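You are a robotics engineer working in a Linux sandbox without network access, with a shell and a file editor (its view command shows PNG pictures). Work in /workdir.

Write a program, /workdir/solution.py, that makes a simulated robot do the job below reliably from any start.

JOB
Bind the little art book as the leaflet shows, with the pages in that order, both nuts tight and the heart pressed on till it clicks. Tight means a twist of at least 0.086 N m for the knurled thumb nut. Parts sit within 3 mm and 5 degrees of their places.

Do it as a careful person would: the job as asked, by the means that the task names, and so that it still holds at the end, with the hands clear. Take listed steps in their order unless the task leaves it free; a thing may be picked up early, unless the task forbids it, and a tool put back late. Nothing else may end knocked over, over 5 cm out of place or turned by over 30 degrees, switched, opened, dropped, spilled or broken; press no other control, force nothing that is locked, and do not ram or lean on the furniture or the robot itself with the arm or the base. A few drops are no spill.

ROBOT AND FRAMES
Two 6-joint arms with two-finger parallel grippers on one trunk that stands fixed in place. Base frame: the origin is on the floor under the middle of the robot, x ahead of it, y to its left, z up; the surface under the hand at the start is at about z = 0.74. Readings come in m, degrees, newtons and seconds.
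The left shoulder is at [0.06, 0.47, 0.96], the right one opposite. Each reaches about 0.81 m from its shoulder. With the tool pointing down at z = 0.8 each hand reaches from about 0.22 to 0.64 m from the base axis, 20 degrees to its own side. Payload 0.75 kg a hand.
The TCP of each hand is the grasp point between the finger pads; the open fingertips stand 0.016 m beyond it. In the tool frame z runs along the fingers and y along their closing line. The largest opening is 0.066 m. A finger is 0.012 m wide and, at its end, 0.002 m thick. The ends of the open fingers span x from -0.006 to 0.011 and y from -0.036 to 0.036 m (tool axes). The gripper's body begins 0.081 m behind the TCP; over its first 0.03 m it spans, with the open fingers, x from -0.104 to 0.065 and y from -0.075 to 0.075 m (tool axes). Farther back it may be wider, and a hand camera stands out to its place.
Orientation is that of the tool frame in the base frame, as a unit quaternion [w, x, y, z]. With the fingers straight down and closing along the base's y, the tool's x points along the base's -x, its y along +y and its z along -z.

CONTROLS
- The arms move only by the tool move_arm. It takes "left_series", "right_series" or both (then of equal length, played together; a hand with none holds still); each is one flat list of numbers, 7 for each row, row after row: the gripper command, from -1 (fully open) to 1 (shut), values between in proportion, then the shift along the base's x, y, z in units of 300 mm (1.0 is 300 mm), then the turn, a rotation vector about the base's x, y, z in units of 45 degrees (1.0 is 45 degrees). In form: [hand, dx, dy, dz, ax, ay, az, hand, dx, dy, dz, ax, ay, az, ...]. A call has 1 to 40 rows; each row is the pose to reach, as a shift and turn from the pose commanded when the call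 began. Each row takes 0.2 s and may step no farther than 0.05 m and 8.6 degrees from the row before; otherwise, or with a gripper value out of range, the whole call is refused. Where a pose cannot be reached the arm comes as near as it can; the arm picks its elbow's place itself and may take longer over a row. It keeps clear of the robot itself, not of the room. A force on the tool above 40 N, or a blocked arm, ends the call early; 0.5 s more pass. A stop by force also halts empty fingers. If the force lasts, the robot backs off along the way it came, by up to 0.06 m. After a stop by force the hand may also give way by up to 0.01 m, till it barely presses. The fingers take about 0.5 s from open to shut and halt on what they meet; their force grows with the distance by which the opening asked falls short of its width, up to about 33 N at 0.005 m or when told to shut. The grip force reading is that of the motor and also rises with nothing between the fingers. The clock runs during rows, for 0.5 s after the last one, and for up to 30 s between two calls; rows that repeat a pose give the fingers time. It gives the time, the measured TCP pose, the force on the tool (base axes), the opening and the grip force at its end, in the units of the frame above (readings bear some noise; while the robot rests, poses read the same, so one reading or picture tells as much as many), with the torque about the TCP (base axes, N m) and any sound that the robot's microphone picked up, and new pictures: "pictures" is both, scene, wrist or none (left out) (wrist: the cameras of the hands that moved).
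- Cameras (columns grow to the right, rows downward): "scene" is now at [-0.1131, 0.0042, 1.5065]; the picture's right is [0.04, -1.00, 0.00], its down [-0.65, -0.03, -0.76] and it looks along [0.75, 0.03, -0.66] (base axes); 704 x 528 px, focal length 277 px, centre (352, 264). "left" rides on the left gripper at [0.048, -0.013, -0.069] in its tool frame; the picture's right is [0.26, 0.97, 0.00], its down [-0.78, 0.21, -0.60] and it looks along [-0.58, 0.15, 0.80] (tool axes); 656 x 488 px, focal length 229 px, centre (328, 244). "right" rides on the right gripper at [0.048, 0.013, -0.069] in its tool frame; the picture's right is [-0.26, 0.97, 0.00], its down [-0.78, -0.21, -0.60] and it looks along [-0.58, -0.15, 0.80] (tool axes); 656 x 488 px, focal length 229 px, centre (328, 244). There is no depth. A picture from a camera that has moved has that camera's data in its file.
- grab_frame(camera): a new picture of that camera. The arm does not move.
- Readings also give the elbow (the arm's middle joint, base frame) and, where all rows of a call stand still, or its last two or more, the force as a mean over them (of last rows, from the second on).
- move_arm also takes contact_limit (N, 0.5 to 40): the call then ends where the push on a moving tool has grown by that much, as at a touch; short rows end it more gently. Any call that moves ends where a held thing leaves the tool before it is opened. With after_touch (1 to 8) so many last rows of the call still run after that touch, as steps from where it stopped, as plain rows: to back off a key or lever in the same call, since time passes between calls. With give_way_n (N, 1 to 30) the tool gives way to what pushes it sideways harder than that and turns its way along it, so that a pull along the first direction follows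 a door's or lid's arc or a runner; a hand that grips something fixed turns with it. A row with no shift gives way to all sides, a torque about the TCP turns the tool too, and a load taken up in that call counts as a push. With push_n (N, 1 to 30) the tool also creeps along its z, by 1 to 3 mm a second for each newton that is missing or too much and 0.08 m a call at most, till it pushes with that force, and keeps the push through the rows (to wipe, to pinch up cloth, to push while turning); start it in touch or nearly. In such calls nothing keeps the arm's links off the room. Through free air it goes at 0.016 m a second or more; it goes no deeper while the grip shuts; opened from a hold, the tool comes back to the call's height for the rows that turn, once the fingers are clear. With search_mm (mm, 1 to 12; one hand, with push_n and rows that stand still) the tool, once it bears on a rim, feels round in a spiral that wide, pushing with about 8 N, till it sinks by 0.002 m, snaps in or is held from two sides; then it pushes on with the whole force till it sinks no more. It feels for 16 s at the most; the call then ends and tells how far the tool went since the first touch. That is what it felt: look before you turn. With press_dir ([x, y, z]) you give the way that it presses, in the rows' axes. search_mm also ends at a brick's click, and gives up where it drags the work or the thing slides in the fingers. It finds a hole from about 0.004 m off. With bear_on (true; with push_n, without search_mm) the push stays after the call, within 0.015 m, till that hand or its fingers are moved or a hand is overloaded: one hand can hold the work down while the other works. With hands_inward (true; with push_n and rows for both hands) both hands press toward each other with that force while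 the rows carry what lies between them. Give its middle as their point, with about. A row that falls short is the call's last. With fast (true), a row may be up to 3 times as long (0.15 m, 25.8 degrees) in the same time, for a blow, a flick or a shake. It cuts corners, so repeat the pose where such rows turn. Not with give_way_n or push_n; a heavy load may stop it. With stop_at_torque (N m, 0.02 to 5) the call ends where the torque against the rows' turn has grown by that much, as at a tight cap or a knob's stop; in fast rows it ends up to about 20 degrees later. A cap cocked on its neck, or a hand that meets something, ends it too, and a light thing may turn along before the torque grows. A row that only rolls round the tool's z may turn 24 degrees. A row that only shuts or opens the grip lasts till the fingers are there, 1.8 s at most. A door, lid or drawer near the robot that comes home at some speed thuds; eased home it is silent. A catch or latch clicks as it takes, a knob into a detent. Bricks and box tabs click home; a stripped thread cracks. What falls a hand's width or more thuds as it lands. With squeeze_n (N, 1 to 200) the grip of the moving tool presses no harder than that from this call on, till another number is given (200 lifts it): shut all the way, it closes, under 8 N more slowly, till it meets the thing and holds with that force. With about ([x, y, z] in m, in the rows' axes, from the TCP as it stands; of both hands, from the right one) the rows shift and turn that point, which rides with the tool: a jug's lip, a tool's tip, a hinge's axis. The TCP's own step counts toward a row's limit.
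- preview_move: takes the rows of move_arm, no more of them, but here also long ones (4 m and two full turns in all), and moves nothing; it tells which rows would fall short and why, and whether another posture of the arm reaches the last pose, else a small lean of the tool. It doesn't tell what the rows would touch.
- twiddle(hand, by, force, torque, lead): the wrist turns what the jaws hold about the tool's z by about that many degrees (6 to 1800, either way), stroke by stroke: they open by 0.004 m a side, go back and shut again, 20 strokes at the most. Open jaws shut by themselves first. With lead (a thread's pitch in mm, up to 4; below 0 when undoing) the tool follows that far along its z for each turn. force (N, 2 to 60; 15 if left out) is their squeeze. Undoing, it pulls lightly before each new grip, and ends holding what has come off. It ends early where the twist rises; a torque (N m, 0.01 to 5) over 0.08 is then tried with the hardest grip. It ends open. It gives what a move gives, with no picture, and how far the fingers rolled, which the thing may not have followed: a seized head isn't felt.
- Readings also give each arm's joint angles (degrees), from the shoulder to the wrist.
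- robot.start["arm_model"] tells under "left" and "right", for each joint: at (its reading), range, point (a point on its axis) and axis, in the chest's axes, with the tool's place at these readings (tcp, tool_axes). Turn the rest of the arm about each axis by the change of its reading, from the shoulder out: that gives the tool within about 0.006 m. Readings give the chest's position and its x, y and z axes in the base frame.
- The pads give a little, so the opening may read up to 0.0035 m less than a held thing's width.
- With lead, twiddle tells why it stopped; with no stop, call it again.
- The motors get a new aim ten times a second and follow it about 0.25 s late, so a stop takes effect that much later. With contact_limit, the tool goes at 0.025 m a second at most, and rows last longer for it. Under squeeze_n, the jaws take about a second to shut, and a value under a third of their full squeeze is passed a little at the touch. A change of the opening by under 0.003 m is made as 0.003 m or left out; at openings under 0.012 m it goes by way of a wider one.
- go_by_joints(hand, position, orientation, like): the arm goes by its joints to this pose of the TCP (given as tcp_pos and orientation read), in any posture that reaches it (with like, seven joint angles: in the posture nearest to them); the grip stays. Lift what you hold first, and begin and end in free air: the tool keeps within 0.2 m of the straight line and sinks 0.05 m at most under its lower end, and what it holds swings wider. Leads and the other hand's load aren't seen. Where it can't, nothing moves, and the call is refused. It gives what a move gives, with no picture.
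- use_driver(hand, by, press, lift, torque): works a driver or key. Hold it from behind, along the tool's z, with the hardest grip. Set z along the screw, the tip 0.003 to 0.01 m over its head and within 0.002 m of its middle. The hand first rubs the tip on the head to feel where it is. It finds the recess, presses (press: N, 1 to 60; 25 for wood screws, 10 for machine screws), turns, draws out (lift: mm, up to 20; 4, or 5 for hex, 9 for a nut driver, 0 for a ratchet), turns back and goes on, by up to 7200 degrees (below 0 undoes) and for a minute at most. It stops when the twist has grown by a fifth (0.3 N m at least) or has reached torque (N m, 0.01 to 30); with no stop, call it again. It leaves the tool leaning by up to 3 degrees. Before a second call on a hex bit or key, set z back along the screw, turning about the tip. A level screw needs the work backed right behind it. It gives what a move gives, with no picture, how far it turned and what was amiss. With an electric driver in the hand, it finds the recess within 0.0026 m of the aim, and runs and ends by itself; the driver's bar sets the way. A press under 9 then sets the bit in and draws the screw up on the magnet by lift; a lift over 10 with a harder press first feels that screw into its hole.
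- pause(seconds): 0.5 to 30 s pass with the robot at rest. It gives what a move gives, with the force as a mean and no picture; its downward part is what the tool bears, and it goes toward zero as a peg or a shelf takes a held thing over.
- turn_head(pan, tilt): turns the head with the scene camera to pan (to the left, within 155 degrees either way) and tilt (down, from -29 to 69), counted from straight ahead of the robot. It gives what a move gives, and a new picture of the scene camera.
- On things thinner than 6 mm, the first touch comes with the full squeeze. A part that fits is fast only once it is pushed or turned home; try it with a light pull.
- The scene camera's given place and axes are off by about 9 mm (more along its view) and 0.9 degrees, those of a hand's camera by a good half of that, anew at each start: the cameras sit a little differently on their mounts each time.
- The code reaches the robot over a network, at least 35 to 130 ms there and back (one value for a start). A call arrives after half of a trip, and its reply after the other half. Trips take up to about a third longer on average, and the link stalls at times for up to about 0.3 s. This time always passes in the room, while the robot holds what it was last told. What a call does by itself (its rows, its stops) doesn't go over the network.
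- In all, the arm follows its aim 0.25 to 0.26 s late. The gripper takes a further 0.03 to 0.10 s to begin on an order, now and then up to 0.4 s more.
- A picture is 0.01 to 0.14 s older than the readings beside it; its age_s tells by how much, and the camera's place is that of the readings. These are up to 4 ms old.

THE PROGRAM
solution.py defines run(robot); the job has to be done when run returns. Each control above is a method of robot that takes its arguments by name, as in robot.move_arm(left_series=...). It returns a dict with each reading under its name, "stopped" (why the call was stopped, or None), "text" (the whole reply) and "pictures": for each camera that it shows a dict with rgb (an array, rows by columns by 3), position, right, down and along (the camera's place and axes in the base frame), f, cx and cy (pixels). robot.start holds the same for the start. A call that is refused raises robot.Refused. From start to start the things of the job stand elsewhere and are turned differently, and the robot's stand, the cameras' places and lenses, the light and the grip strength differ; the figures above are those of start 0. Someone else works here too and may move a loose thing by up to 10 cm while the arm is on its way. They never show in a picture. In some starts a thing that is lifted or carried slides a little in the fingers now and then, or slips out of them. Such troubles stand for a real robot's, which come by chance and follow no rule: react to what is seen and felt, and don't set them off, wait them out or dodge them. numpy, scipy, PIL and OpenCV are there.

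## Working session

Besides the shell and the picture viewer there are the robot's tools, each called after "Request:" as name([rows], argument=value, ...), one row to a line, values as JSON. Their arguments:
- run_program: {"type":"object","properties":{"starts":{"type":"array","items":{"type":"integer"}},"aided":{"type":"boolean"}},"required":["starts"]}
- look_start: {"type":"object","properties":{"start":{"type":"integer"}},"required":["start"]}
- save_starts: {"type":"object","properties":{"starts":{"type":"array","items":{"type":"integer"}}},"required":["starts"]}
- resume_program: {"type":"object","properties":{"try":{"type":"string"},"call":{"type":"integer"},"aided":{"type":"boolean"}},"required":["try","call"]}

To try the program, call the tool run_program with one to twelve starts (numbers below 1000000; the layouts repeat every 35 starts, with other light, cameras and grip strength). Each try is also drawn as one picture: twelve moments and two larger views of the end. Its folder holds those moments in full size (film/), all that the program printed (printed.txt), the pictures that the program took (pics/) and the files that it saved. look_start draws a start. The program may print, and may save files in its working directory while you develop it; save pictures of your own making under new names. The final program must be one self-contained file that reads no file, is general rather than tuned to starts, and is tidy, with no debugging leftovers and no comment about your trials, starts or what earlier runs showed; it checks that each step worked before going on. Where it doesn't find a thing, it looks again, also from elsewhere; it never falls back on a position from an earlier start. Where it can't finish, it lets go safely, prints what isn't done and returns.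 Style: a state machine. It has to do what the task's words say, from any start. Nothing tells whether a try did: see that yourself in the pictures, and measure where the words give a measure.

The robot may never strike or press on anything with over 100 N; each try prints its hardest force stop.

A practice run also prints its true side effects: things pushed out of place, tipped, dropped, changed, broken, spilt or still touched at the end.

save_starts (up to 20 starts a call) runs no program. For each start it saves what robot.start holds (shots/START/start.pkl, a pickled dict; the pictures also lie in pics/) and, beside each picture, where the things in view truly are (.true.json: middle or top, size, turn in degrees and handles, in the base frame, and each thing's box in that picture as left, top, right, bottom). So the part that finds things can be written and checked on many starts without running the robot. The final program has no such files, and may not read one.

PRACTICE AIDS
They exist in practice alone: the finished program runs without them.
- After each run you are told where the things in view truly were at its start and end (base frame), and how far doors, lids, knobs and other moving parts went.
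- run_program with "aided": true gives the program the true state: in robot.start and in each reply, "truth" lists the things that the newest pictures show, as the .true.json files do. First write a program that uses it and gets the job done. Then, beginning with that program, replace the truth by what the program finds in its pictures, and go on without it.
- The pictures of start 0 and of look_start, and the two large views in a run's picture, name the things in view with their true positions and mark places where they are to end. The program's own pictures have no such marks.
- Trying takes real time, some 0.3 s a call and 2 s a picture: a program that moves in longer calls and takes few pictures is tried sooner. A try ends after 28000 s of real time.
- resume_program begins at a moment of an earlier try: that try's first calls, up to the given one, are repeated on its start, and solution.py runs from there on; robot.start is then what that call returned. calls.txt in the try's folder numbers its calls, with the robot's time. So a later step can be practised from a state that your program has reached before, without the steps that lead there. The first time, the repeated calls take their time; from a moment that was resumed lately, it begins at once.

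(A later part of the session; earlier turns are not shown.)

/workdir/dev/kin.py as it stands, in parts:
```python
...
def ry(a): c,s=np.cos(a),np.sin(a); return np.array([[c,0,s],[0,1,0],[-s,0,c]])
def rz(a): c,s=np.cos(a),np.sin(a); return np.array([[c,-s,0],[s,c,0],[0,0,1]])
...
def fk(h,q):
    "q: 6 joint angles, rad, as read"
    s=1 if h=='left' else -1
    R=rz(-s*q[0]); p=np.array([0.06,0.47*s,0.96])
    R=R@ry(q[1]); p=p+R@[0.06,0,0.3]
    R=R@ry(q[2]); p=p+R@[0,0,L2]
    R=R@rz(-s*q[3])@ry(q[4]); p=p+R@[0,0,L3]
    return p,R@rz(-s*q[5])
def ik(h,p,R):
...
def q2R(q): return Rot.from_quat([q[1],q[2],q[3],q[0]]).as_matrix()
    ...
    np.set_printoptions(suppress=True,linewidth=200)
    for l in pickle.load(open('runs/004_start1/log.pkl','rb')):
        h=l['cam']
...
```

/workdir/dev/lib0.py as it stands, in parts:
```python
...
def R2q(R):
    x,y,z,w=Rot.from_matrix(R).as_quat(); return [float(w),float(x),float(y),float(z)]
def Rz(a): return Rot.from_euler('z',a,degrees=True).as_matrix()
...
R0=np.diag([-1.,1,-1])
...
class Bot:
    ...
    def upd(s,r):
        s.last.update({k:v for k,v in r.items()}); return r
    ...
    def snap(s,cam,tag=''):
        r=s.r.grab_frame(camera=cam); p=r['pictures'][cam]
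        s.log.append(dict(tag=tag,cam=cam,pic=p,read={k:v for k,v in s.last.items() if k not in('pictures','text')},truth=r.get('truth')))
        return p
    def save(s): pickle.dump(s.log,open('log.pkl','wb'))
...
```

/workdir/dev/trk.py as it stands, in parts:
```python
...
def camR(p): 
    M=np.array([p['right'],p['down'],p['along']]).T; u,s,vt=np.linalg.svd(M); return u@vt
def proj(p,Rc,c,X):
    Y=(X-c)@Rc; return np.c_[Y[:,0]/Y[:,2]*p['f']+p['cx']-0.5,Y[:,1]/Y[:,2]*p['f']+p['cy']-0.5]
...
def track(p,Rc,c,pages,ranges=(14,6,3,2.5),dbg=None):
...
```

```bash
cd /workdir; cat > dev/reach.py <<'EOF'
import json,numpy as np,pickle
np.set_printoptions(suppress=True,linewidth=220,precision=3)
loc=[]
for i in range(20):
    allt={}
    for c in ['scene','left','right']:
        for t in json.load(open(f'shots/{i}/pics/000_{c}.true.json'))['things']: allt[(t['name'],tuple(t['centre']))]=t
    T=list(allt.values())
    sp=np.array(sorted([t['centre'][:2] for t in T if t['name']=='spacer strip']))
    fr=np.array([t['centre'][:2] for t in T if t['name']=='front cover'][0])
    pg=np.array([t['centre'][:2] for t in T if t['name']=='painted page'])
    bk=[t for t in T if t['name']=='back cover'][0]
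    u=np.linalg.svd(sp-sp.mean(0))[2][0]; u*=np.sign(u[0]); R=np.array([u,[-u[1],u[0]]])
    L=(pg-fr)@R.T; o=np.lexsort((np.round(L[:,0]*10),np.round(L[:,1]*10))); L=L[o]; pg=pg[o]
    loc.append(np.vstack([L,(sp-fr)@R.T]))
    def d(p,s,t): return np.hypot(p[0]-0.06,max(abs(p[1]-0.47*s)-0.2*np.sin(np.radians(t)),0))
    s=pickle.load(open(f'shots/{i}/start.pkl','rb'))
    print(i,'front',fr,'yaw %.1f'%np.degrees(np.arctan2(u[1],u[0])),'back loc',R@(bk['centre'][:2]-fr),bk['yaw'],'dL %.3f'%d(bk['centre'],1,0),'| R25: sp',np.array([d(p,-1,25) for p in sp[[3,4,5,6]]]),'y,p,f',np.array([d(p,-1,25) for p in [pg[0],pg[1],fr]]),'L25: y,p,f',np.array([d(p,1,25) for p in [pg[0],pg[1],fr]]),'or %.3f'%d(pg[-1],1,0),s['pictures']['left']['f'],s['pictures']['right']['f'],s['pictures']['scene']['f'])
print(np.mean(loc,0)*1000); print(np.std(loc,0).max())
EOF
python3 dev/reach.py; python3 -c "
import pickle,numpy as np,cv2
from PIL import Image
W=Image.new('RGB',(330*5,250*4))
for i in range(20):
    im=Image.open(f'shots/{i}/pics/000_left.png').rotate(180).resize((328,244),Image.LANCZOS); W.paste(im,((i%5)*330,(i//5)*250))
W.save('/tmp/m.png')
"
```

```text
0 front [ 0.636 -0.075] yaw 1.5 back loc [0.002 0.261] -95.0 dL 0.638 | R25: sp [0.506 0.55  0.594 0.639] y,p,f [0.484 0.567 0.654] L25: y,p,f [0.598 0.664 0.737] or 0.566 229.3 229.3 277.3
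1 front [ 0.512 -0.059] yaw 1.5 back loc [0.008 0.169] -170.0 dL 0.581 | R25: sp [0.398 0.44  0.483 0.527] y,p,f [0.408 0.478 0.558] L25: y,p,f [0.515 0.569 0.634] or 0.441 229.3 229.3 269.3
2 front [ 0.522 -0.049] yaw -3.9 back loc [0.034 0.222] 24.0 dL 0.593 | R25: sp [0.404 0.443 0.484 0.525] y,p,f [0.438 0.499 0.572] L25: y,p,f [0.496 0.56  0.634] or 0.497 229.3 229.3 348.7
3 front [ 0.54  -0.134] yaw 1.0 back loc [-0.119  0.177] -106.0 dL 0.559 | R25: sp [0.396 0.441 0.486 0.531] y,p,f [0.374 0.455 0.542] L25: y,p,f [0.594 0.645 0.707] or 0.483 229.3 229.3 273.1
4 front [0.528 0.116] yaw 0.4 back loc [-0.187  0.234] -169.0 dL 0.304 | R25: sp [0.512 0.547 0.583 0.62 ] y,p,f [0.568 0.621 0.686] L25: y,p,f [0.381 0.457 0.54 ] or 0.486 229.3 229.3 324.7
5 front [ 0.519 -0.057] yaw -1.9 back loc [0.015 0.169] 144.0 dL 0.599 | R25: sp [0.4   0.44  0.482 0.524] y,p,f [0.423 0.489 0.564] L25: y,p,f [0.508 0.567 0.638] or 0.476 229.3 229.3 272.2
6 front [ 0.575 -0.065] yaw 1.7 back loc [-0.112  0.209] -101.0 dL 0.516 | R25: sp [0.454 0.497 0.541 0.585] y,p,f [0.445 0.523 0.607] L25: y,p,f [0.555 0.615 0.684] or 0.502 229.3 229.3 290.6
7 front [0.479 0.072] yaw -1.5 back loc [-0.109  0.194] -82.0 dL 0.374 | R25: sp [0.446 0.479 0.514 0.55 ] y,p,f [0.513 0.56  0.62 ] L25: y,p,f [0.377 0.445 0.523] or 0.443 229.3 229.3 314.4
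8 front [ 0.564 -0.018] yaw -0.4 back loc [-0.01   0.127] 158.0 dL 0.613 | R25: sp [0.461 0.502 0.543 0.585] y,p,f [0.478 0.547 0.624] L25: y,p,f [0.504 0.57  0.646] or 0.507 229.3 229.3 331.6
9 front [ 0.521 -0.14 ] yaw -2.1 back loc [-0.086  0.219] -146.0 dL 0.545 | R25: sp [0.37  0.414 0.458 0.503] y,p,f [0.363 0.439 0.522] L25: y,p,f [0.58  0.634 0.699] or 0.493 229.3 229.3 273.9
10 front [ 0.522 -0.145] yaw -1.2 back loc [0.049 0.156] -129.0 dL 0.690 | R25: sp [0.372 0.416 0.461 0.506] y,p,f [0.358 0.436 0.521] L25: y,p,f [0.588 0.641 0.703] or 0.488 229.3 229.3 334.6
11 front [ 0.481 -0.122] yaw -0.7 back loc [0.049 0.281] 13.0 dL 0.567 | R25: sp [0.341 0.384 0.428 0.472] y,p,f [0.346 0.417 0.497] L25: y,p,f [0.551 0.599 0.659] or 0.438 229.3 229.3 262.4
12 front [ 0.531 -0.183] yaw 1.7 back loc [-0.007  0.215] 78.0 dL 0.633 | R25: sp [0.38  0.426 0.472 0.517] y,p,f [0.335 0.421 0.513] L25: y,p,f [0.635 0.681 0.738] or 0.483 229.3 229.3 299.4
13 front [ 0.549 -0.141] yaw 3.7 back loc [0.051 0.287] 28.0 dL 0.612 | R25: sp [0.41  0.455 0.501 0.546] y,p,f [0.371 0.457 0.547] L25: y,p,f [0.612 0.66  0.719] or 0.473 229.3 229.3 284.5
14 front [ 0.547 -0.087] yaw -0.1 back loc [-0.101  0.168] 142.0 dL 0.548 | R25: sp [0.415 0.458 0.502 0.546] y,p,f [0.414 0.489 0.571] L25: y,p,f [0.553 0.611 0.679] or 0.492 229.3 229.3 278.3
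15 front [ 0.477 -0.028] yaw -3.0 back loc [0.033 0.236] 175.0 dL 0.532 | R25: sp [0.378 0.415 0.454 0.494] y,p,f [0.427 0.482 0.549] L25: y,p,f [0.458 0.517 0.587] or 0.442 229.3 229.3 300.1
16 front [0.508 0.026] yaw 3.5 back loc [0.026 0.152] -143.0 dL 0.549 | R25: sp [0.442 0.481 0.522 0.563] y,p,f [0.469 0.534 0.608] L25: y,p,f [0.447 0.505 0.574] or 0.420 229.3 229.3 281.5
17 front [0.539 0.062] yaw -1.0 back loc [0.025 0.286] -172.0 dL 0.523 | R25: sp [0.485 0.521 0.558 0.597] y,p,f [0.531 0.588 0.655] L25: y,p,f [0.424 0.497 0.578] or 0.496 229.3 229.3 273.4
18 front [0.536 0.05 ] yaw 2.5 back loc [-0.045  0.16 ] -150.0 dL 0.498 | R25: sp [0.477 0.516 0.556 0.597] y,p,f [0.509 0.572 0.645] L25: y,p,f [0.441 0.507 0.582] or 0.462 229.3 229.3 269.2
19 front [0.541 0.033] yaw -0.8 back loc [-0.041  0.186] -78.0 dL 0.509 | R25: sp [0.469 0.506 0.545 0.585] y,p,f [0.507 0.567 0.638] L25: y,p,f [0.448 0.518 0.596] or 0.491 229.3 229.3 360.1
[[-200.026    0.035]
 [-100.016    0.014]
 [-184.832  350.051]
 [-114.877  350.124]
 [-199.894  494.934]
 [ -99.93   495.066]
 [   0.086  495.052]
 [-238.047 -144.977]
 [-192.067 -145.111]
 [-146.036 -145.192]
 [-100.111 -145.029]
 [ -54.079 -145.06 ]
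 [  -8.051 -145.041]
 [  37.925 -145.068]]
0.03599973462297129
```

View /tmp/m.png

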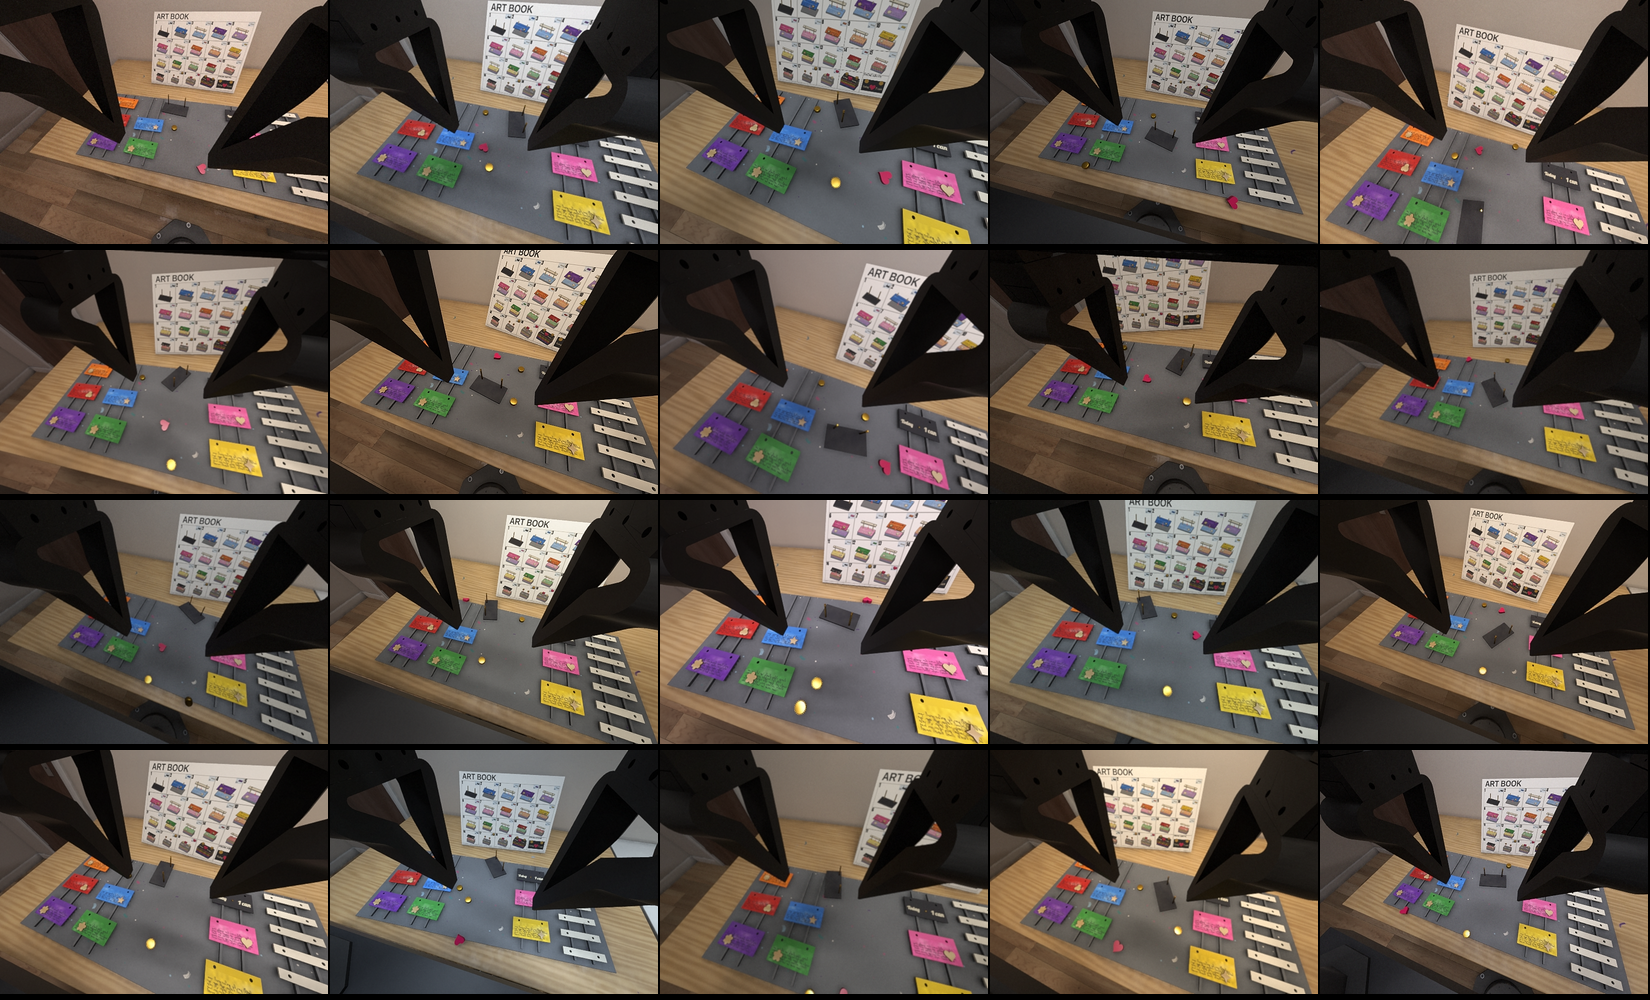

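```bash
cd /workdir
cat > solution.py <<'EOF'
import sys; sys.path.insert(0,'/workdir/dev')
from lib0 import *
import kin
def ori(yaw,lean):
    return Rot.from_rotvec([lean[1],-lean[0],0],degrees=True).as_matrix()@Rz(yaw)@R0
def run(robot):
    b=Bot(robot); rng=np.random.default_rng(int(robot.start['left_tcp_pos'][0]*1e4))
    T=robot.start['truth']; pages=[np.array(t['centre']) for t in T if t['name']=='painted page']
    pages.sort(key=lambda c:c[1])
    pickle.dump(T,open('truth.pkl','wb'))
    cmd={}
    for h,s in (('left',1),('right',-1)):
        cmd[h]=(np.array([0.3,0.4*s,1.0]),0.,np.zeros(2))
        b.upd(robot.go_by_joints(hand=h,position=list(cmd[h][0]),orientation=R2q(ori(0,(0,0)))))
    def go(h,p,yaw,lean,g):
        p0,y0,l0=cmd[h]; n=int(max(1,np.linalg.norm(p-p0)/0.03,(abs(yaw-y0)+np.linalg.norm(lean-l0))/7.5)+1)
        k=0
        while k<n:
            pa=p0+(p-p0)*k/n;Ra=ori(y0+(yaw-y0)*k/n,l0+(lean-l0)*k/n);rows=[]
            for i in range(k+1,min(n,k+20)+1):
                R=ori(y0+(yaw-y0)*i/n,l0+(lean-l0)*i/n)
                rows+=[g]+list((p0+(p-p0)*i/n-pa)/0.3)+list(Rot.from_matrix(R@Ra.T).as_rotvec(degrees=True)/45)
            k=i; b.upd(robot.move_arm(**{h+'_series':[float(x) for x in rows]}))
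            if b.last['stopped']: print('stopped',b.last['stopped'])
        cmd[h]=(p,yaw,lean)
    for h,s,PP in (('left',1,pages[1:]),('right',-1,pages[:2])):
        n=0
        while n<26:
            c=PP[rng.integers(len(PP))]; yaw=s*rng.uniform(-130,100); lean=rng.uniform(-15,15,2)+np.array([5,-s*10])
            p=c+np.r_[rng.uniform(-0.04,0.04,2),rng.uniform(0.09,0.16)]
            R=ori(yaw,lean); p[:2]+=0.03*-R[:2,0]
            q=np.degrees(kin.ik(h,p,R))
            if q[2]<30 or abs(q[5])>165 or q[4]<20 or p[0]>0.53: continue
            prev=cmd[h]; g=[-1,-1,0.9][n%3]
            go(h,p,yaw,lean,g)
            b.upd(robot.pause(seconds=0.5))
            b.snap(h,str(n)); 
            b.log[-1]['cmd']=(p,R); b.log[-1]['prev']=(p+(prev[0]-p)*0.05,ori(yaw+(prev[1]-yaw)*0.05,lean+(prev[2]-lean)*0.05)); n+=1
        go(h,np.array([0.3,0.4*s,1.0]),0,np.zeros(2),-1)
    b.save()
EOF
```

```text
(no output)
```

Request:
run_program(starts=[1,2,3,7], aided=true)

```text
start 1: the program ran to its end; ended at 221 s after 165 calls; force stops 0; side effects: none; picture: runs/006_start1/film.png
truly, at the start (base frame, m): back cover middle [0.516, 0.11, 0.777], turned -170.0 degrees; painted page middle [0.404, 0.288, 0.756], turned -87.0 degrees; spacer strip middle [0.278, -0.21, 0.755], turned -89.0 degrees; painted page middle [0.3, 0.431, 0.756], turned -91.0 degrees; spacer strip middle [0.324, -0.209, 0.755], turned -89.0 degrees; painted page middle [0.412, -0.062, 0.756], turned -87.0 degrees; spacer strip middle [0.37, -0.208, 0.755], turned -89.0 degrees; painted page middle [0.5, 0.436, 0.756], turned -91.0 degrees; spacer strip middle [0.416, -0.207, 0.755], turned -89.0 degrees; painted page middle [0.312, -0.064, 0.756], turned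 -87.0 degrees; spacer strip middle [0.462, -0.206, 0.755], turned -89.0 degrees; painted page middle [0.304, 0.286, 0.756], turned -91.0 degrees; spacer strip middle [0.508, -0.204, 0.755], turned -89.0 degrees; painted page middle [0.4, 0.433, 0.756], turned -87.0 degrees; spacer strip middle [0.554, -0.203, 0.755], turned -89.0 degrees; front cover middle [0.512, -0.059, 0.757], turned -89.0 degrees
truly, at the end (base frame, m): back cover middle [0.516, 0.11, 0.777], turned -170.0 degrees; painted page middle [0.404, 0.288, 0.756], turned -87.0 degrees; spacer strip middle [0.278, -0.21, 0.755], turned -89.0 degrees; painted page middle [0.3, 0.431, 0.756], turned -91.0 degrees; spacer strip middle [0.324, -0.209, 0.755], turned -89.0 degrees; painted page middle [0.412, -0.062, 0.756], turned -87.0 degrees; spacer strip middle [0.37, -0.208, 0.755], turned -89.0 degrees; painted page middle [0.5, 0.436, 0.756], turned -91.0 degrees; spacer strip middle [0.416, -0.207, 0.755], turned -89.0 degrees; painted page middle [0.312, -0.064, 0.756], turned -87.0 degrees; spacer strip middle [0.462, -0.206, 0.755], turned -89.0 degrees; painted page middle [0.304, 0.286, 0.756], turned -91.0 degrees; spacer strip middle [0.508, -0.204, 0.755], turned -89.0 degrees; painted page middle [0.4, 0.433, 0.756], turned -87.0 degrees; spacer strip middle [0.554, -0.203, 0.755], turned -89.0 degrees; front cover middle [0.512, -0.059, 0.757], turned -89.0 degrees

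start 2: the program ran to its end; ended at 267 s after 176 calls; force stops 0; side effects: none; picture: runs/006_start2/film.png
truly, at the start (base frame, m): back cover middle [0.571, 0.17, 0.777], turned 24.0 degrees; painted page middle [0.446, 0.307, 0.756], turned -92.0 degrees; spacer strip middle [0.275, -0.177, 0.755], turned -94.0 degrees; painted page middle [0.357, 0.459, 0.756], turned -96.0 degrees; spacer strip middle [0.321, -0.181, 0.755], turned -94.0 degrees; painted page middle [0.422, -0.042, 0.756], turned -92.0 degrees; spacer strip middle [0.367, -0.184, 0.755], turned -94.0 degrees; painted page middle [0.556, 0.445, 0.756], turned -96.0 degrees; spacer strip middle [0.412, -0.187, 0.755], turned -94.0 degrees; painted page middle [0.323, -0.035, 0.756], turned -92.0 degrees; spacer strip middle [0.458, -0.19, 0.755], turned -94.0 degrees; painted page middle [0.347, 0.314, 0.756], turned -96.0 degrees; spacer strip middle [0.504, -0.193, 0.755], turned -94.0 degrees; painted page middle [0.456, 0.452, 0.756], turned -92.0 degrees; spacer strip middle [0.55, -0.196, 0.755], turned -94.0 degrees; front cover middle [0.522, -0.049, 0.757], turned -94.0 degrees
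truly, at the end (base frame, m): back cover middle [0.571, 0.17, 0.777], turned 24.0 degrees; painted page middle [0.446, 0.307, 0.756], turned -92.0 degrees; spacer strip middle [0.275, -0.177, 0.755], turned -94.0 degrees; painted page middle [0.357, 0.459, 0.756], turned -96.0 degrees; spacer strip middle [0.321, -0.181, 0.755], turned -94.0 degrees; painted page middle [0.422, -0.042, 0.756], turned -92.0 degrees; spacer strip middle [0.367, -0.184, 0.755], turned -94.0 degrees; painted page middle [0.556, 0.445, 0.756], turned -96.0 degrees; spacer strip middle [0.412, -0.187, 0.755], turned -94.0 degrees; painted page middle [0.323, -0.035, 0.756], turned -92.0 degrees; spacer strip middle [0.458, -0.19, 0.755], turned -94.0 degrees; painted page middle [0.347, 0.314, 0.756], turned -96.0 degrees; spacer strip middle [0.504, -0.193, 0.755], turned -94.0 degrees; painted page middle [0.456, 0.452, 0.756], turned -92.0 degrees; spacer strip middle [0.55, -0.196, 0.755], turned -94.0 degrees; front cover middle [0.522, -0.049, 0.757], turned -94.0 degrees

start 3: the program ran to its end; ended at 263 s after 173 calls; force stops 0; side effects: none; picture: runs/006_start3/film.png
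truly, at the start (base frame, m): back cover middle [0.418, 0.041, 0.777], turned -106.0 degrees; painted page middle [0.434, 0.214, 0.756], turned -87.0 degrees; spacer strip middle [0.304, -0.283, 0.755], turned -89.0 degrees; painted page middle [0.331, 0.357, 0.756], turned -91.0 degrees; spacer strip middle [0.35, -0.283, 0.755], turned -89.0 degrees; painted page middle [0.44, -0.136, 0.756], turned -87.0 degrees; spacer strip middle [0.396, -0.282, 0.755], turned -89.0 degrees; painted page middle [0.531, 0.361, 0.756], turned -91.0 degrees; spacer strip middle [0.442, -0.281, 0.755], turned -89.0 degrees; painted page middle [0.34, -0.138, 0.756], turned -87.0 degrees; spacer strip middle [0.488, -0.28, 0.755], turned -89.0 degrees; painted page middle [0.334, 0.212, 0.756], turned -91.0 degrees; spacer strip middle [0.534, -0.279, 0.755], turned -89.0 degrees; painted page middle [0.431, 0.359, 0.756], turned -87.0 degrees; spacer strip middle [0.58, -0.279, 0.755], turned -89.0 degrees; front cover middle [0.54, -0.134, 0.757], turned -89.0 degrees
truly, at the end (base frame, m): back cover middle [0.418, 0.041, 0.777], turned -106.0 degrees; painted page middle [0.434, 0.214, 0.756], turned -87.0 degrees; spacer strip middle [0.304, -0.283, 0.755], turned -89.0 degrees; painted page middle [0.331, 0.357, 0.756], turned -91.0 degrees; spacer strip middle [0.35, -0.283, 0.755], turned -89.0 degrees; painted page middle [0.44, -0.136, 0.756], turned -87.0 degrees; spacer strip middle [0.396, -0.282, 0.755], turned -89.0 degrees; painted page middle [0.531, 0.361, 0.756], turned -91.0 degrees; spacer strip middle [0.442, -0.281, 0.755], turned -89.0 degrees; painted page middle [0.34, -0.138, 0.756], turned -87.0 degrees; spacer strip middle [0.488, -0.28, 0.755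], turned -89.0 degrees; painted page middle [0.334, 0.212, 0.756], turned -91.0 degrees; spacer strip middle [0.534, -0.279, 0.755], turned -89.0 degrees; painted page middle [0.431, 0.359, 0.756], turned -87.0 degrees; spacer strip middle [0.58, -0.279, 0.755], turned -89.0 degrees; front cover middle [0.54, -0.134, 0.757], turned -89.0 degrees

start 7: the program ran to its end; ended at 265 s after 170 calls; force stops 0; side effects: none; picture: runs/006_start7/film.png
truly, at the start (base frame, m): back cover middle [0.375, 0.269, 0.777], turned -82.0 degrees; painted page middle [0.388, 0.425, 0.756], turned -90.0 degrees; spacer strip middle [0.237, -0.066, 0.755], turned -92.0 degrees; painted page middle [0.292, 0.572, 0.756], turned -94.0 degrees; spacer strip middle [0.283, -0.068, 0.755], turned -92.0 degrees; painted page middle [0.379, 0.075, 0.756], turned -90.0 degrees; spacer strip middle [0.329, -0.069, 0.755], turned -92.0 degrees; painted page middle [0.492, 0.567, 0.756], turned -94.0 degrees; spacer strip middle [0.375, -0.07, 0.755], turned -92.0 degrees; painted page middle [0.279, 0.078, 0.756], turned -90.0 degrees; spacer strip middle [0.421, -0.071, 0.755], turned -92.0 degrees; painted page middle [0.288, 0.428, 0.756], turned -94.0 degrees; spacer strip middle [0.467, -0.072, 0.755], turned -92.0 degrees; painted page middle [0.392, 0.57, 0.756], turned -90.0 degrees; spacer strip middle [0.513, -0.074, 0.755], turned -92.0 degrees; front cover middle [0.479, 0.072, 0.757], turned -92.0 degrees
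truly, at the end (base frame, m): back cover middle [0.375, 0.269, 0.777], turned -82.0 degrees; painted page middle [0.388, 0.425, 0.756], turned -90.0 degrees; spacer strip middle [0.237, -0.066, 0.755], turned -92.0 degrees; painted page middle [0.292, 0.572, 0.756], turned -94.0 degrees; spacer strip middle [0.283, -0.068, 0.755], turned -92.0 degrees; painted page middle [0.379, 0.075, 0.756], turned -90.0 degrees; spacer strip middle [0.329, -0.069, 0.755], turned -92.0 degrees; painted page middle [0.492, 0.567, 0.756], turned -94.0 degrees; spacer strip middle [0.375, -0.07, 0.755], turned -92.0 degrees; painted page middle [0.279, 0.078, 0.756], turned -90.0 degrees; spacer strip middle [0.421, -0.071, 0.755], turned -92.0 degrees; painted page middle [0.288, 0.428, 0.756], turned -94.0 degrees; spacer strip middle [0.467, -0.072, 0.755], turned -92.0 degrees; painted page middle [0.392, 0.57, 0.756], turned -90.0 degrees; spacer strip middle [0.513, -0.074, 0.755], turned -92.0 degrees; front cover middle [0.479, 0.072, 0.757], turned -92.0 degrees
```

```bash
cd /workdir; cat > dev/trk2.py <<'EOF'
import sys; sys.path.insert(0,'/workdir/dev')
import numpy as np,pickle,cv2,itertools
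from trk import *
import kin
LOC=np.array([[-200,0],[-100,0],[-200,350],[-100,350],[-200,495],[-100,495],[0,495]])/1000; DY=[2,2,-2,2,-2,2,-2]
def matframe(T):
    fr=np.array([t['centre'][:2] for t in T if t['name']=='front cover'][0])
    P=np.array([t['centre'][:2] for t in T if t['name']!='back cover'])
    A=np.vstack([LOC,[[0,0]],[[-0.1+0.046*k,-0.145] for k in range(-3,4)]])
    j=[np.argmin(np.linalg.norm(A+fr-p,axis=1)) for p in P]
    sp=np.array(sorted([t['centre'][:2] for t in T if t['name']=='spacer strip'])); u=sp[-1]-sp[0]; a=np.arctan2(u[1],u[0])
    R=kin.rz(a)[:2,:2]; j=[np.argmin(np.linalg.norm(A@R.T+fr-p,axis=1)) for p in P]
    s=least_squares(lambda x:(A[j]@kin.rz(x[2])[:2,:2].T+x[:2]-P).ravel(),[*fr,a]); return s.x
def coarse(p,R0,c0,pages):
    hsv=cv2.cvtColor(p['rgb'],cv2.COLOR_RGB2HSV); m=((hsv[...,1]>140)&(hsv[...,2]>60)).astype(np.float32); m=cv2.GaussianBlur(m,(0,0),3)
    g=np.array([[x,y,0] for x in np.linspace(-.05,.05,9) for y in np.linspace(-.025,.025,5)])
    P=np.vstack([g@kin.rz(np.radians(y)).T+[*c,0.756] for c,y in pages]); P=P[((P-c0)@R0)[:,2]>0.05]
    best=(-1,)
    for rv in itertools.product(np.arange(-8,8.1,1.33),repeat=3):
        R=Rot.from_rotvec(rv,degrees=True).as_matrix(); piv=c0+[0,0,0.1]; c=piv+R@(c0-piv)
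        uv=proj(p,R@R0,c,P); s=map_coordinates(m,[uv[:,1],uv[:,0]],order=0).sum()-0.02*np.dot(rv,rv)
        if s>best[0]: best=(s,R@R0,c)
    return best[1:]
for d in sys.argv[1:]:
    log=pickle.load(open(d+'/log.pkl','rb'));x=matframe(pickle.load(open(d+'/truth.pkl','rb')))
    pages=[(l@kin.rz(x[2])[:2,:2].T+x[:2],np.degrees(x[2])-90+dy) for l,dy in zip(LOC,DY)]
    out=[]
    for l in log:
        p=l['pic'];R0=camR(p);c0=np.array(p['position'])
        pg=[q for q in pages if ((np.r_[q[0],0.756]-c0)@R0)[2]>0.09 and np.linalg.norm(q[0]-c0[:2])<0.4]
        try:
            Rc,c=coarse(p,R0,c0,pg); Rc,c,e,n,pts=track(p,Rc,c,pg,(20,12,8,5,3,2.5))
        except Exception as ex: print('fail',ex); continue
        out.append(dict(h=l['cam'],read=l['read'],R0=R0,c0=c0,Rc=Rc,c=c,e=e,n=n,pts=pts,cmd=l['cmd'],prev=l['prev'],intr={k:p[k] for k in('f','cx','cy')}))
    pickle.dump(out,open(d+'/trk.pkl','wb'))
    print(d,[(round(o['e'],2),int(o['n'])) for o in out].__repr__().replace('np.float64',''))
EOF
python3 dev/trk2.py runs/006_start1 runs/006_start2 > /tmp/a & python3 dev/trk2.py runs/006_start3 runs/006_start7 > /tmp/b; wait; cat /tmp/a /tmp/b | cut -c1-900
```

```text
runs/006_start1 [((0.13), 165), ((0.1), 186), ((0.15), 175), ((0.18), 251), ((0.0), 1), ((0.09), 174), ((0.12), 250), ((0.08), 95), ((0.09), 178), ((0.07), 207), ((0.11), 131), ((0.12), 155), ((0.13), 234), ((0.12), 180), ((0.11), 209), ((0.18), 153), ((0.11), 235), ((0.1), 150), ((0.09), 147), ((0.08), 108), ((0.17), 232), ((0.08), 113), ((0.15), 366), ((0.15), 217), ((0.07), 140), ((0.08), 98), ((0.07), 125), ((0.09), 69), ((0.07), 137), ((0.41), 54), ((0.07), 79), ((0.06), 97), ((0.08), 52), ((0.11), 138), ((0.05), 72), ((0.09), 26), ((0.03), 34), ((0.05), 47), ((0.09), 118), ((0.09), 102), ((0.1),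 105), ((0.05), 49), ((0.1), 102), ((0.04), 42), ((0.06), 108), ((0.08), 128), ((0.05), 68), ((0.09), 97), ((0.06), 43), ((0.1), 180), ((0.09), 200), ((0.07), 126)]
runs/006_start2 [((0.07), 115), ((0.1), 173), ((0.08), 157), ((0.04), 65), ((0.06), 223), ((0.04), 77), ((0.14), 238), ((0.1), 104), ((0.09), 189), ((0.09), 180), ((0.1), 166), ((0.11), 173), ((0.07), 121), ((0.06), 181), ((0.11), 104), ((0.05), 128), ((0.07), 170), ((0.06), 63), ((0.08), 191), ((0.08), 263), ((0.04), 77), ((0.07), 182), ((0.05), 119), ((0.06), 107), ((0.09), 151), ((0.09), 161), ((0.1), 217), ((0.1), 118), ((0.06), 89), ((0.07), 134), ((0.08), 96), ((0.1), 89), ((0.06), 111), ((0.08), 75), ((0.12), 119), ((0.03), 45), ((0.08), 219), ((0.06), 105), ((0.06), 144), ((0.06), 134), ((0.06), 87), ((0.08), 96), ((0.07), 139), ((0.06), 55), ((0.05), 128), ((0.07), 123), ((0.07), 74), ((0.07), 141), ((0.07), 69), ((0.11), 101), ((0.17), 161), ((0.08), 82)]
runs/006_start3 [((0.07), 213), ((0.09), 214), ((0.06), 93), ((0.06), 108), ((0.08), 177), ((0.06), 157), ((0.1), 216), ((0.07), 189), ((0.23), 120), ((0.13), 174), ((0.11), 251), ((0.04), 151), ((0.12), 223), ((0.05), 85), ((0.04), 95), ((0.09), 170), ((0.12), 214), ((0.06), 135), ((0.08), 174), ((0.07), 145), ((0.09), 139), ((0.1), 134), ((0.06), 175), ((0.04), 168), ((0.12), 171), ((0.07), 184), ((0.08), 116), ((0.05), 82), ((0.07), 116), ((0.05), 148), ((0.07), 106), ((0.07), 131), ((0.05), 102), ((0.14), 52), ((0.04), 57), ((0.05), 113), ((0.06), 113), ((0.05), 99), ((0.05), 88), ((0.04), 63), ((nan), 0), ((0.08), 130), ((0.06), 159), ((0.06), 64), ((0.06), 84), ((0.01), 6), ((0.04), 107), ((0.13), 63), ((0.03), 66), ((0.06), 124), ((0.06), 110), ((0.06), 120)]
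runs/006_start7 [((0.16), 240), ((0.09), 184), ((0.07), 121), ((0.03), 62), ((0.07), 96), ((0.11), 152), ((0.09), 174), ((0.12), 232), ((0.09), 107), ((0.07), 198), ((0.09), 127), ((0.06), 115), ((0.63), 94), ((0.08), 86), ((0.11), 206), ((0.06), 101), ((0.04), 89), ((0.06), 72), ((0.18), 55), ((0.11), 289), ((0.08), 122), ((0.08), 122), ((0.06), 92), ((0.04), 106), ((0.1), 173), ((0.06), 35), ((0.08), 119), ((0.05), 125), ((0.06), 99), ((0.03), 123), ((0.05), 92), ((0.04), 81), ((0.06), 118), ((0.03), 85), ((0.04), 90), ((0.05), 95), ((0.07), 104), ((0.03), 98), ((0.05), 89), ((1.22), 73), ((0.04), 99), ((0.0), 1), ((0.08), 130), ((0.06), 88), ((0.06), 128), ((0.04), 87), ((0.03), 91), ((0.04), 90), ((0.09), 115), ((0.02), 40), ((1.6), 35), ((0.05), 99)]
numpy/_core/fromnumeric.py:3860: RuntimeWarning: Mean of empty slice.
  return _methods._mean(a, axis=axis, dtype=dtype,
numpy/_core/_methods.py:144: RuntimeWarning: invalid value encountered in scalar divide
  ret = ret.dtype.type(ret / rcount)
```

```bash
cd /workdir; cat > dev/fitm.py <<'EOF'
import sys; sys.path.insert(0,'/workdir/dev')
import numpy as np,pickle
from trk import *
import kin
from kin import rz,ry,rx
np.set_printoptions(suppress=True,linewidth=220,precision=2)
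def chain(h,q):
    s=1 if h=='left' else -1
    R=rz(-s*q[0]); p0=np.array([0.06,0.47*s,0.96]); ax=[np.array([0,0,-s*1.]),R[:,1],R[:,1]]
    R=R@ry(q[1]); p1=p0+R@[0.06,0,0.3]
    R=R@ry(q[2]); p2=p1+R@[0,0,0.3]; ax.append(-s*R[:,2]); R=R@rz(-s*q[3]); ax.append(R[:,1])
    R=R@ry(q[4]); p3=p2+R@[0,0,0.1998]; ax.append(-s*R[:,2])
    return [p0,p0,p1,p2,p2,p3],ax,p3,R@rz(-s*q[5])
def grav(h,q):
    P,A,p,R=chain(h,q); g=np.array([0,0,-9.81])
    ms=[(0.8,(P[1]+P[2])/2,1),(0.7,(P[2]+P[3])/2,2),(0.9,P[3]+R[:,2]*0.08+R[:,0]*-0.005,5)]
    return np.array([sum(A[j]@np.cross(c-P[j],m*g) for m,c,k in ms if k>=j) for j in range(6)])
def fit(O,h,mode,verbose=True):
    D=[]
    for o in O:
        r=o['read'];p=np.array(r[h+'_tcp_pos']);R=kin.q2R(r[h+'_orientation'])
        D.append((p,R,R.T@(o['c0']-p),R.T@o['R0']))
    cm=np.mean([d[2] for d in D],0); Rm=Rot.from_matrix([d[3] for d in D]).mean().as_matrix()
    Q=[kin.ik(h,o['c0']-o['R0']@Rm.T@cm,o['R0']@Rm.T) for o in O]; G=[grav(h,q) for q in Q]
    def pose(x,i):
        q=Q[i]+x[:6]*np.pi/180
        if mode>=1: q=q+G[i]*x[12:18]*np.pi/180
        if mode>=2: q=q+np.tanh(G[i]/0.05)*x[18:24]*np.pi/180
        p,R=kin.fk(h,q); return R@Rot.from_rotvec(x[6:9],degrees=True).as_matrix()@Rm,p+R@(cm+x[9:12]/1000)
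    n=[12,18,24][mode]; sg=np.r_[[3]*6,[.5]*3,[5]*3,[2]*6,[1]*6][:n]
    def f(x):
        out=[]
        for i,o in enumerate(O):
            Rc,c=pose(x,i);P,q,nn,_=o['pts'];k=max(1,len(P)//25)
            out.append(((proj(o['intr'],Rc,c,P[::k])-q[::k])*nn[::k]).sum(1))
        return np.concatenate(out+[x/sg])
    s=least_squares(f,np.zeros(n),loss='soft_l1')
    E=[]
    for i,o in enumerate(O):
        Rc,c=pose(s.x,i);X=o['pts'][0].mean(0); E.append(np.r_[(Rc@o['Rc'].T@(X-o['c'])+c-X)*1000,Rot.from_matrix(Rc@o['Rc'].T).as_rotvec(degrees=True)])
    print(h,mode,'px %.2f'%np.median(abs(s.fun)),'err',np.median(np.abs(E),0)*1.48,'x',s.x)
    if mode==0: print('   mount',cm*1000,Rm.T.round(4).tolist())
if __name__=='__main__':
  for d in sys.argv[1:]:
    A=pickle.load(open(d+'/trk.pkl','rb'))
    for h in('left','right'):
        O=[o for o in A if o['h']==h and o['e']<0.16 and o['n']>70]
        for mode in (0,1,2): fit(O,h,mode)
EOF
python3 dev/fitm.py runs/006_start1 runs/006_start2 > /tmp/a & python3 dev/fitm.py runs/006_start3 runs/006_start7 > /tmp/b; wait; cat /tmp/a /tmp/b
```

```text
left 0 px 0.26 err [0.24 0.31 0.44 0.07 0.12 0.06] x [-0.5  -0.17  0.22  1.32 -0.05  0.64  0.12 -0.47 -0.    5.04 -3.12 -5.97]
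   mount [ 47.49 -12.7  -69.47] [[0.2561, 0.9666, -0.0002], [-0.7754, 0.2053, -0.5972], [-0.5772, 0.1531, 0.8021]]
left 1 px 0.22 err [0.21 0.31 0.39 0.05 0.15 0.05] x [-0.49 -0.29  0.26  1.33 -0.13  0.62  0.13 -0.42 -0.    4.85 -3.07 -6.13 -0.    0.02  0.01 -0.15 -0.16 -0.6 ]
left 2 px 0.23 err [0.22 0.31 0.38 0.05 0.15 0.05] x [-0.49 -0.24  0.23  1.33 -0.14  0.62  0.13 -0.42 -0.    4.88 -3.07 -6.2   0.    0.02  0.01 -0.17 -0.21 -0.01 -0.   -0.03  0.02 -0.    0.01 -0.11]
right 0 px 0.25 err [0.27 0.19 0.4  0.43 0.31 0.18] x [ 1.75  0.66 -0.46 -4.18 -1.12 -1.98 -0.32 -0.61 -0.07  6.8   6.55 -7.97]
   mount [ 47.93  12.5  -69.37] [[-0.2559, 0.9667, -0.0005], [-0.7755, -0.2056, -0.5969], [-0.5772, -0.1524, 0.8023]]
right 1 px 0.23 err [0.17 0.25 0.58 0.49 0.3  0.18] x [ 1.74  0.08 -0.09 -4.16 -1.08 -2.   -0.33 -0.58 -0.07  6.56  6.54 -5.99 -0.    0.04 -0.07  0.72  0.6   0.83]
right 2 px 0.25 err [0.17 0.22 0.59 0.45 0.31 0.22] x [ 1.75  0.12 -0.02 -4.16 -1.06 -2.03 -0.33 -0.57 -0.07  6.54  6.54 -6.2   0.    0.03 -0.1   0.64  0.52  0.05 -0.    0.01 -0.    0.    0.02  0.33]
left 0 px 1.33 err [0.84 3.54 1.73 0.53 0.43 0.26] x [-1.91  1.25 -1.93  2.66  3.73 -1.55 -0.35  0.24  0.07 -1.46 -5.07  3.03]
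   mount [ 47.9  -12.78 -69.45] [[0.2546, 0.967, -0.0001], [-0.7759, 0.2042, -0.5969], [-0.5772, 0.1521, 0.8023]]
left 1 px 0.97 err [0.73 2.48 0.89 0.71 0.46 0.23] x [-1.89  1.98 -1.16  2.54  4.81 -1.23  0.02  0.06  0.06 -0.45 -3.92  4.57 -0.   -0.05 -0.58  0.43  1.9   1.78]
left 2 px 0.91 err [0.73 2.22 1.1  0.62 0.37 0.26] x [-1.77  1.39 -0.82  2.42  4.8  -1.08 -0.02  0.21  0.06 -0.6  -4.29  4.98  0.    0.01 -0.67 -2.07  3.41  0.14  0.    0.14 -0.09  0.54 -0.18  0.96]
right 0 px 0.47 err [0.22 0.41 0.56 0.36 0.34 0.14] x [ 0.22  0.43 -0.46 -2.05  1.44 -0.57  0.26  0.23 -0.04 -2.95  2.53 -1.61]
   mount [ 47.6   12.86 -69.2 ] [[-0.2564, 0.9666, 0.0001], [-0.7751, -0.2055, -0.5975], [-0.5775, -0.1533, 0.8019]]
right 1 px 0.34 err [0.19 0.52 0.31 0.26 0.22 0.11] x [ 0.19  1.77 -1.47 -2.    1.59 -0.64  0.22  0.19 -0.04 -2.59  2.37 -3.5  -0.   -0.12  0.19 -0.62 -0.26  1.23]
right 2 px 0.32 err [0.19 0.45 0.28 0.25 0.26 0.07] x [ 0.18  1.37 -1.04 -1.97  1.66 -0.67  0.22  0.19 -0.04 -2.67  2.34 -2.77 -0.   -0.1   0.09 -0.67  0.3   0.08 -0.    0.14 -0.11  0.04 -0.06  0.38]
left 0 px 0.26 err [0.24 0.23 0.33 0.11 0.11 0.03] x [-0.62 -0.33  0.41  2.12 -0.76 -2.81  0.16  0.37  0.05  9.02 -0.65 -1.49]
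   mount [ 47.92 -12.4  -69.74] [[0.2559, 0.9667, 0.0002], [-0.7761, 0.2055, -0.5962], [-0.5764, 0.1524, 0.8029]]
left 1 px 0.20 err [0.13 0.23 0.16 0.17 0.08 0.03] x [-0.63 -0.57  0.57  2.14 -0.68 -2.83  0.14  0.39  0.05  8.93 -0.76 -1.23 -0.    0.04 -0.06  0.24 -0.07  0.28]
left 2 px 0.20 err [0.12 0.27 0.2  0.17 0.08 0.03] x [-0.63 -0.51  0.51  2.14 -0.68 -2.83  0.14  0.4   0.06  8.92 -0.76 -1.26  0.    0.04 -0.06  0.06 -0.11  0.02 -0.   -0.06  0.06  0.03  0.    0.08]
right 0 px 0.42 err [0.39 0.61 0.56 0.17 0.17 0.31] x [ 0.06 -0.58  0.89  1.03 -1.5  -1.69  0.67 -0.37 -0.01 -2.34 -5.62  4.51]
   mount [ 47.6   12.66 -69.18] [[-0.2565, 0.9665, 0.0003], [-0.7757, -0.2057, -0.5966], [-0.5766, -0.1533, 0.8026]]
right 1 px 0.34 err [0.26 0.58 0.38 0.14 0.15 0.19] x [ 0.03 -2.01  1.19  1.07 -1.41 -1.64  0.66 -0.31 -0.01 -2.62 -5.51  6.41  0.    0.16 -0.05  0.94  0.46 -0.27]
right 2 px 0.30 err [0.23 0.63 0.32 0.14 0.14 0.17] x [ 0.04 -1.77  0.99  1.06 -1.4  -1.62  0.66 -0.31 -0.01 -2.57 -5.48  6.19  0.    0.16 -0.03 -0.15  0.4   0.    0.   -0.17  0.1   0.13 -0.   -0.02]
left 0 px 0.88 err [0.98 1.34 0.73 0.54 0.47 0.29] x [-2.37  0.71 -0.54  6.39  0.26 -0.09  0.12 -1.33 -0.    0.94  0.01 -2.72]
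   mount [ 48.02 -12.43 -69.62] [[0.2547, 0.967, 0.0003], [-0.7757, 0.2045, -0.597], [-0.5774, 0.1518, 0.8022]]
left 1 px 0.94 err [1.1  1.61 1.02 0.34 0.35 0.36] x [-2.37 -0.04  0.13  6.31  0.21  0.01  0.1  -1.05  0.   -0.12 -0.15 -1.99 -0.    0.08 -0.15 -0.33  1.16 -2.33]
left 2 px 0.95 err [1.27 1.34 1.12 0.37 0.24 0.34] x [-2.37 -0.22  0.2   6.31  0.05 -0.    0.12 -1.02  0.   -0.22 -0.14 -1.99  0.    0.09 -0.12 -1.52 -0.53 -0.09  0.   -0.02  0.02  0.15  0.2  -0.49]
right 0 px 0.25 err [0.19 0.18 0.23 0.44 0.48 0.07] x [ 0.74 -0.21  0.19 -2.22 -0.    1.3  -0.19  0.34  0.   -4.48  3.52 -3.73]
   mount [ 47.69  12.79 -69.24] [[-0.2571, 0.9664, -0.0003], [-0.7751, -0.2064, -0.5971], [-0.5771, -0.1533, 0.8022]]
right 1 px 0.20 err [0.16 0.1  0.38 0.32 0.46 0.06] x [ 0.72  0.38 -0.18 -2.2   0.17  1.24 -0.22  0.29  0.   -4.35  3.38 -3.55  0.   -0.06  0.03  0.16  0.27  1.58]
right 2 px 0.20 err [0.19 0.08 0.36 0.38 0.42 0.03] x [ 0.72  0.29 -0.09 -2.19  0.17  1.22 -0.24  0.32  0.   -4.45  3.34 -3.32  0.   -0.05  0.02  0.22  0.28  0.06  0.    0.03 -0.01  0.    0.01  0.36]
```

```bash
cd /workdir; cat > dev/fitm2.py <<'EOF'
import sys; sys.path.insert(0,'/workdir/dev')
from fitm import *
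def fit2(O,h,terms,show=False):
    D=[]
    for o in O:
        r=o['read'];p=np.array(r[h+'_tcp_pos']);R=kin.q2R(r[h+'_orientation'])
        D.append((p,R,R.T@(o['c0']-p),R.T@o['R0']))
    cm=np.mean([d[2] for d in D],0); Rm=Rot.from_matrix([d[3] for d in D]).mean().as_matrix()
    Q=np.array([kin.ik(h,o['c0']-o['R0']@Rm.T@cm,o['R0']@Rm.T) for o in O]); G=np.array([grav(h,q) for q in Q])
    dirs=np.array([np.sign(kin.ik(h,*o['cmd'])-kin.ik(h,*o['prev'])) for o in O])
    F={'g':G,'sg':np.tanh(G/0.03),'lin':Q-Q.mean(0),'quad':(Q-Q.mean(0))**2,'sin':np.sin(Q),'cos':np.cos(Q),'sin2':np.sin(2*Q),'cos2':np.cos(2*Q),'dir':dirs}
    def pose(x,i):
        q=Q[i]+x[:6]*np.pi/180; b=None
        for k,t in enumerate(terms):
            if t=='base': b=x[12+6*k:18+6*k]
            else: q=q+F[t][i]*x[12+6*k:18+6*k]*np.pi/180
        p,R=kin.fk(h,q)
        if b is not None:
            B=Rot.from_rotvec(b[:3],degrees=True).as_matrix(); o=np.array([0.06,0.47 if h=='left' else -.47,0.9]); p=o+B@(p-o)+b[3:]/300; R=B@R
        return R@Rot.from_rotvec(x[6:9],degrees=True).as_matrix()@Rm,p+R@(cm+x[9:12]/1000)
    n=12+6*len(terms); sg=np.r_[[3]*6,[.5]*3,[5]*3,[2]*(n-12)]
    def f(x):
        out=[]
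        for i,o in enumerate(O):
            Rc,c=pose(x,i);P,q,nn,_=o['pts'];k=max(1,len(P)//25)
            out.append(((proj(o['intr'],Rc,c,P[::k])-q[::k])*nn[::k]).sum(1))
        return np.concatenate(out+[x/sg])
    s=least_squares(f,np.zeros(n),loss='soft_l1')
    print(h,terms,'px %.2f'%np.median(abs(s.fun)),'cost %.0f'%s.cost,'x',s.x)
    if show:
      for i,o in enumerate(O):
        Rc,c=pose(s.x,i);X=o['pts'][0].mean(0); print(np.degrees(Q[i]).round(),np.r_[(Rc@o['Rc'].T@(X-o['c'])+c-X)*1000,Rot.from_matrix(Rc@o['Rc'].T).as_rotvec(degrees=True)],o['n'])
if __name__=='__main__':
    A=pickle.load(open(sys.argv[1]+'/trk.pkl','rb')); h=sys.argv[2]
    O=[o for o in A if o['h']==h and o['e']<0.16 and o['n']>70]
    for t in sys.argv[3:]: fit2(O,h,[x for x in t.split(',') if x])
EOF
python3 dev/fitm2.py runs/006_start2 left "" lin dir base sin,cos lin,g lin,base > /tmp/a & python3 dev/fitm2.py runs/006_start7 left "" lin dir base sin,cos lin,g lin,base > /tmp/b; wait; cat /tmp/a /tmp/b
```

```text
left [] px 1.33 cost 787 x [-1.91  1.25 -1.93  2.66  3.73 -1.55 -0.35  0.24  0.07 -1.46 -5.07  3.03]
left ['lin'] px 0.88 cost 470 x [-1.19  2.25 -2.04  2.37  2.98 -1.01 -0.14  0.23  0.06 -0.96 -4.43 -4.07 -0.65 -0.93 -0.24  1.42 -0.09 -0.05]
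left ['dir'] px 1.16 cost 648 x [-1.73  1.82 -2.46  2.54  4.04 -1.29 -0.27  0.05  0.06 -0.53 -4.85  1.75 -0.16 -0.16 -0.03 -0.01 -0.09 -0.1 ]
left ['base'] px 0.16 cost 45 x [-0.54  0.04  0.36  2.3   2.52 -0.61  0.12  0.42  0.04 -1.52 -3.14  1.57  0.05 -0.01  0.24  3.29  0.5   0.57]
left ['sin', 'cos'] px 0.69 cost 335 x [-0.38  0.76 -0.15  5.79  0.64 -1.17  0.07  0.23  0.06 -0.76 -4.02 -3.56 -1.16 -1.08 -1.59  0.61  1.82  0.01 -0.7   1.74  1.   -3.68  1.35  0.07]
left ['lin', 'g'] px 0.75 cost 415 x [-1.22  3.84 -0.77  2.45  3.02 -1.12  0.01  0.37  0.06 -1.52 -3.8  -4.74 -0.65 -0.1  -0.85  1.63 -0.32 -0.07 -0.   -0.24 -0.4   0.03  0.44 -0.5 ]
left ['lin', 'base'] px 0.16 cost 42 x [-0.55 -0.14  0.4   2.3   2.63 -0.59  0.11  0.41  0.04 -1.49 -3.17  1.86  0.04  0.19  0.07 -0.16  0.01 -0.01  0.05 -0.    0.24  3.41  0.49  0.37]
left [] px 0.88 cost 501 x [-2.37  0.71 -0.54  6.39  0.26 -0.09  0.12 -1.33 -0.    0.94  0.01 -2.72]
left ['lin'] px 0.92 cost 457 x [-2.38  0.26 -0.13  6.37  0.01 -0.07  0.09 -1.01  0.   -0.24 -0.19 -2.17  0.02  0.33 -0.13  0.16 -0.7   0.01]
left ['dir'] px 0.74 cost 433 x [-2.4   0.82 -0.44  6.52 -0.   -0.29  0.12 -1.35  0.    1.06  0.48 -3.98 -0.11  0.03 -0.04  0.    0.07 -0.02]
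left ['base'] px 0.20 cost 50 x [-1.34  0.75 -0.19  6.27 -0.01  0.22  0.23 -1.02 -0.01 -0.26  0.04 -0.28 -0.32 -0.67  0.57  0.04  1.48  0.22]
left ['sin', 'cos'] px 0.64 cost 347 x [ -2.06   1.01   0.17   6.6  -10.2   -0.07   0.19  -0.99  -0.     0.09   0.58  -2.66  -0.19  -0.5   -0.2    0.07   8.43  -0.08  -0.25  -0.54   0.66  -0.33   6.19   0.04]
left ['lin', 'g'] px 0.87 cost 454 x [-2.39  0.35  0.09  6.33  0.06 -0.06  0.09 -0.99  0.   -0.22 -0.23 -2.24  0.03  0.22 -0.26 -0.09 -0.82  0.02 -0.   -0.01 -0.09 -0.66  0.01 -2.17]
left ['lin', 'base'] px 0.18 cost 45 x [-1.35  0.47 -0.03  6.25 -0.02  0.22  0.24 -1.01 -0.01 -0.35  0.05 -0.04  0.04  0.11 -0.04 -0.08 -0.07  0.01 -0.3  -0.54  0.57  0.23  1.41  0.19]
```

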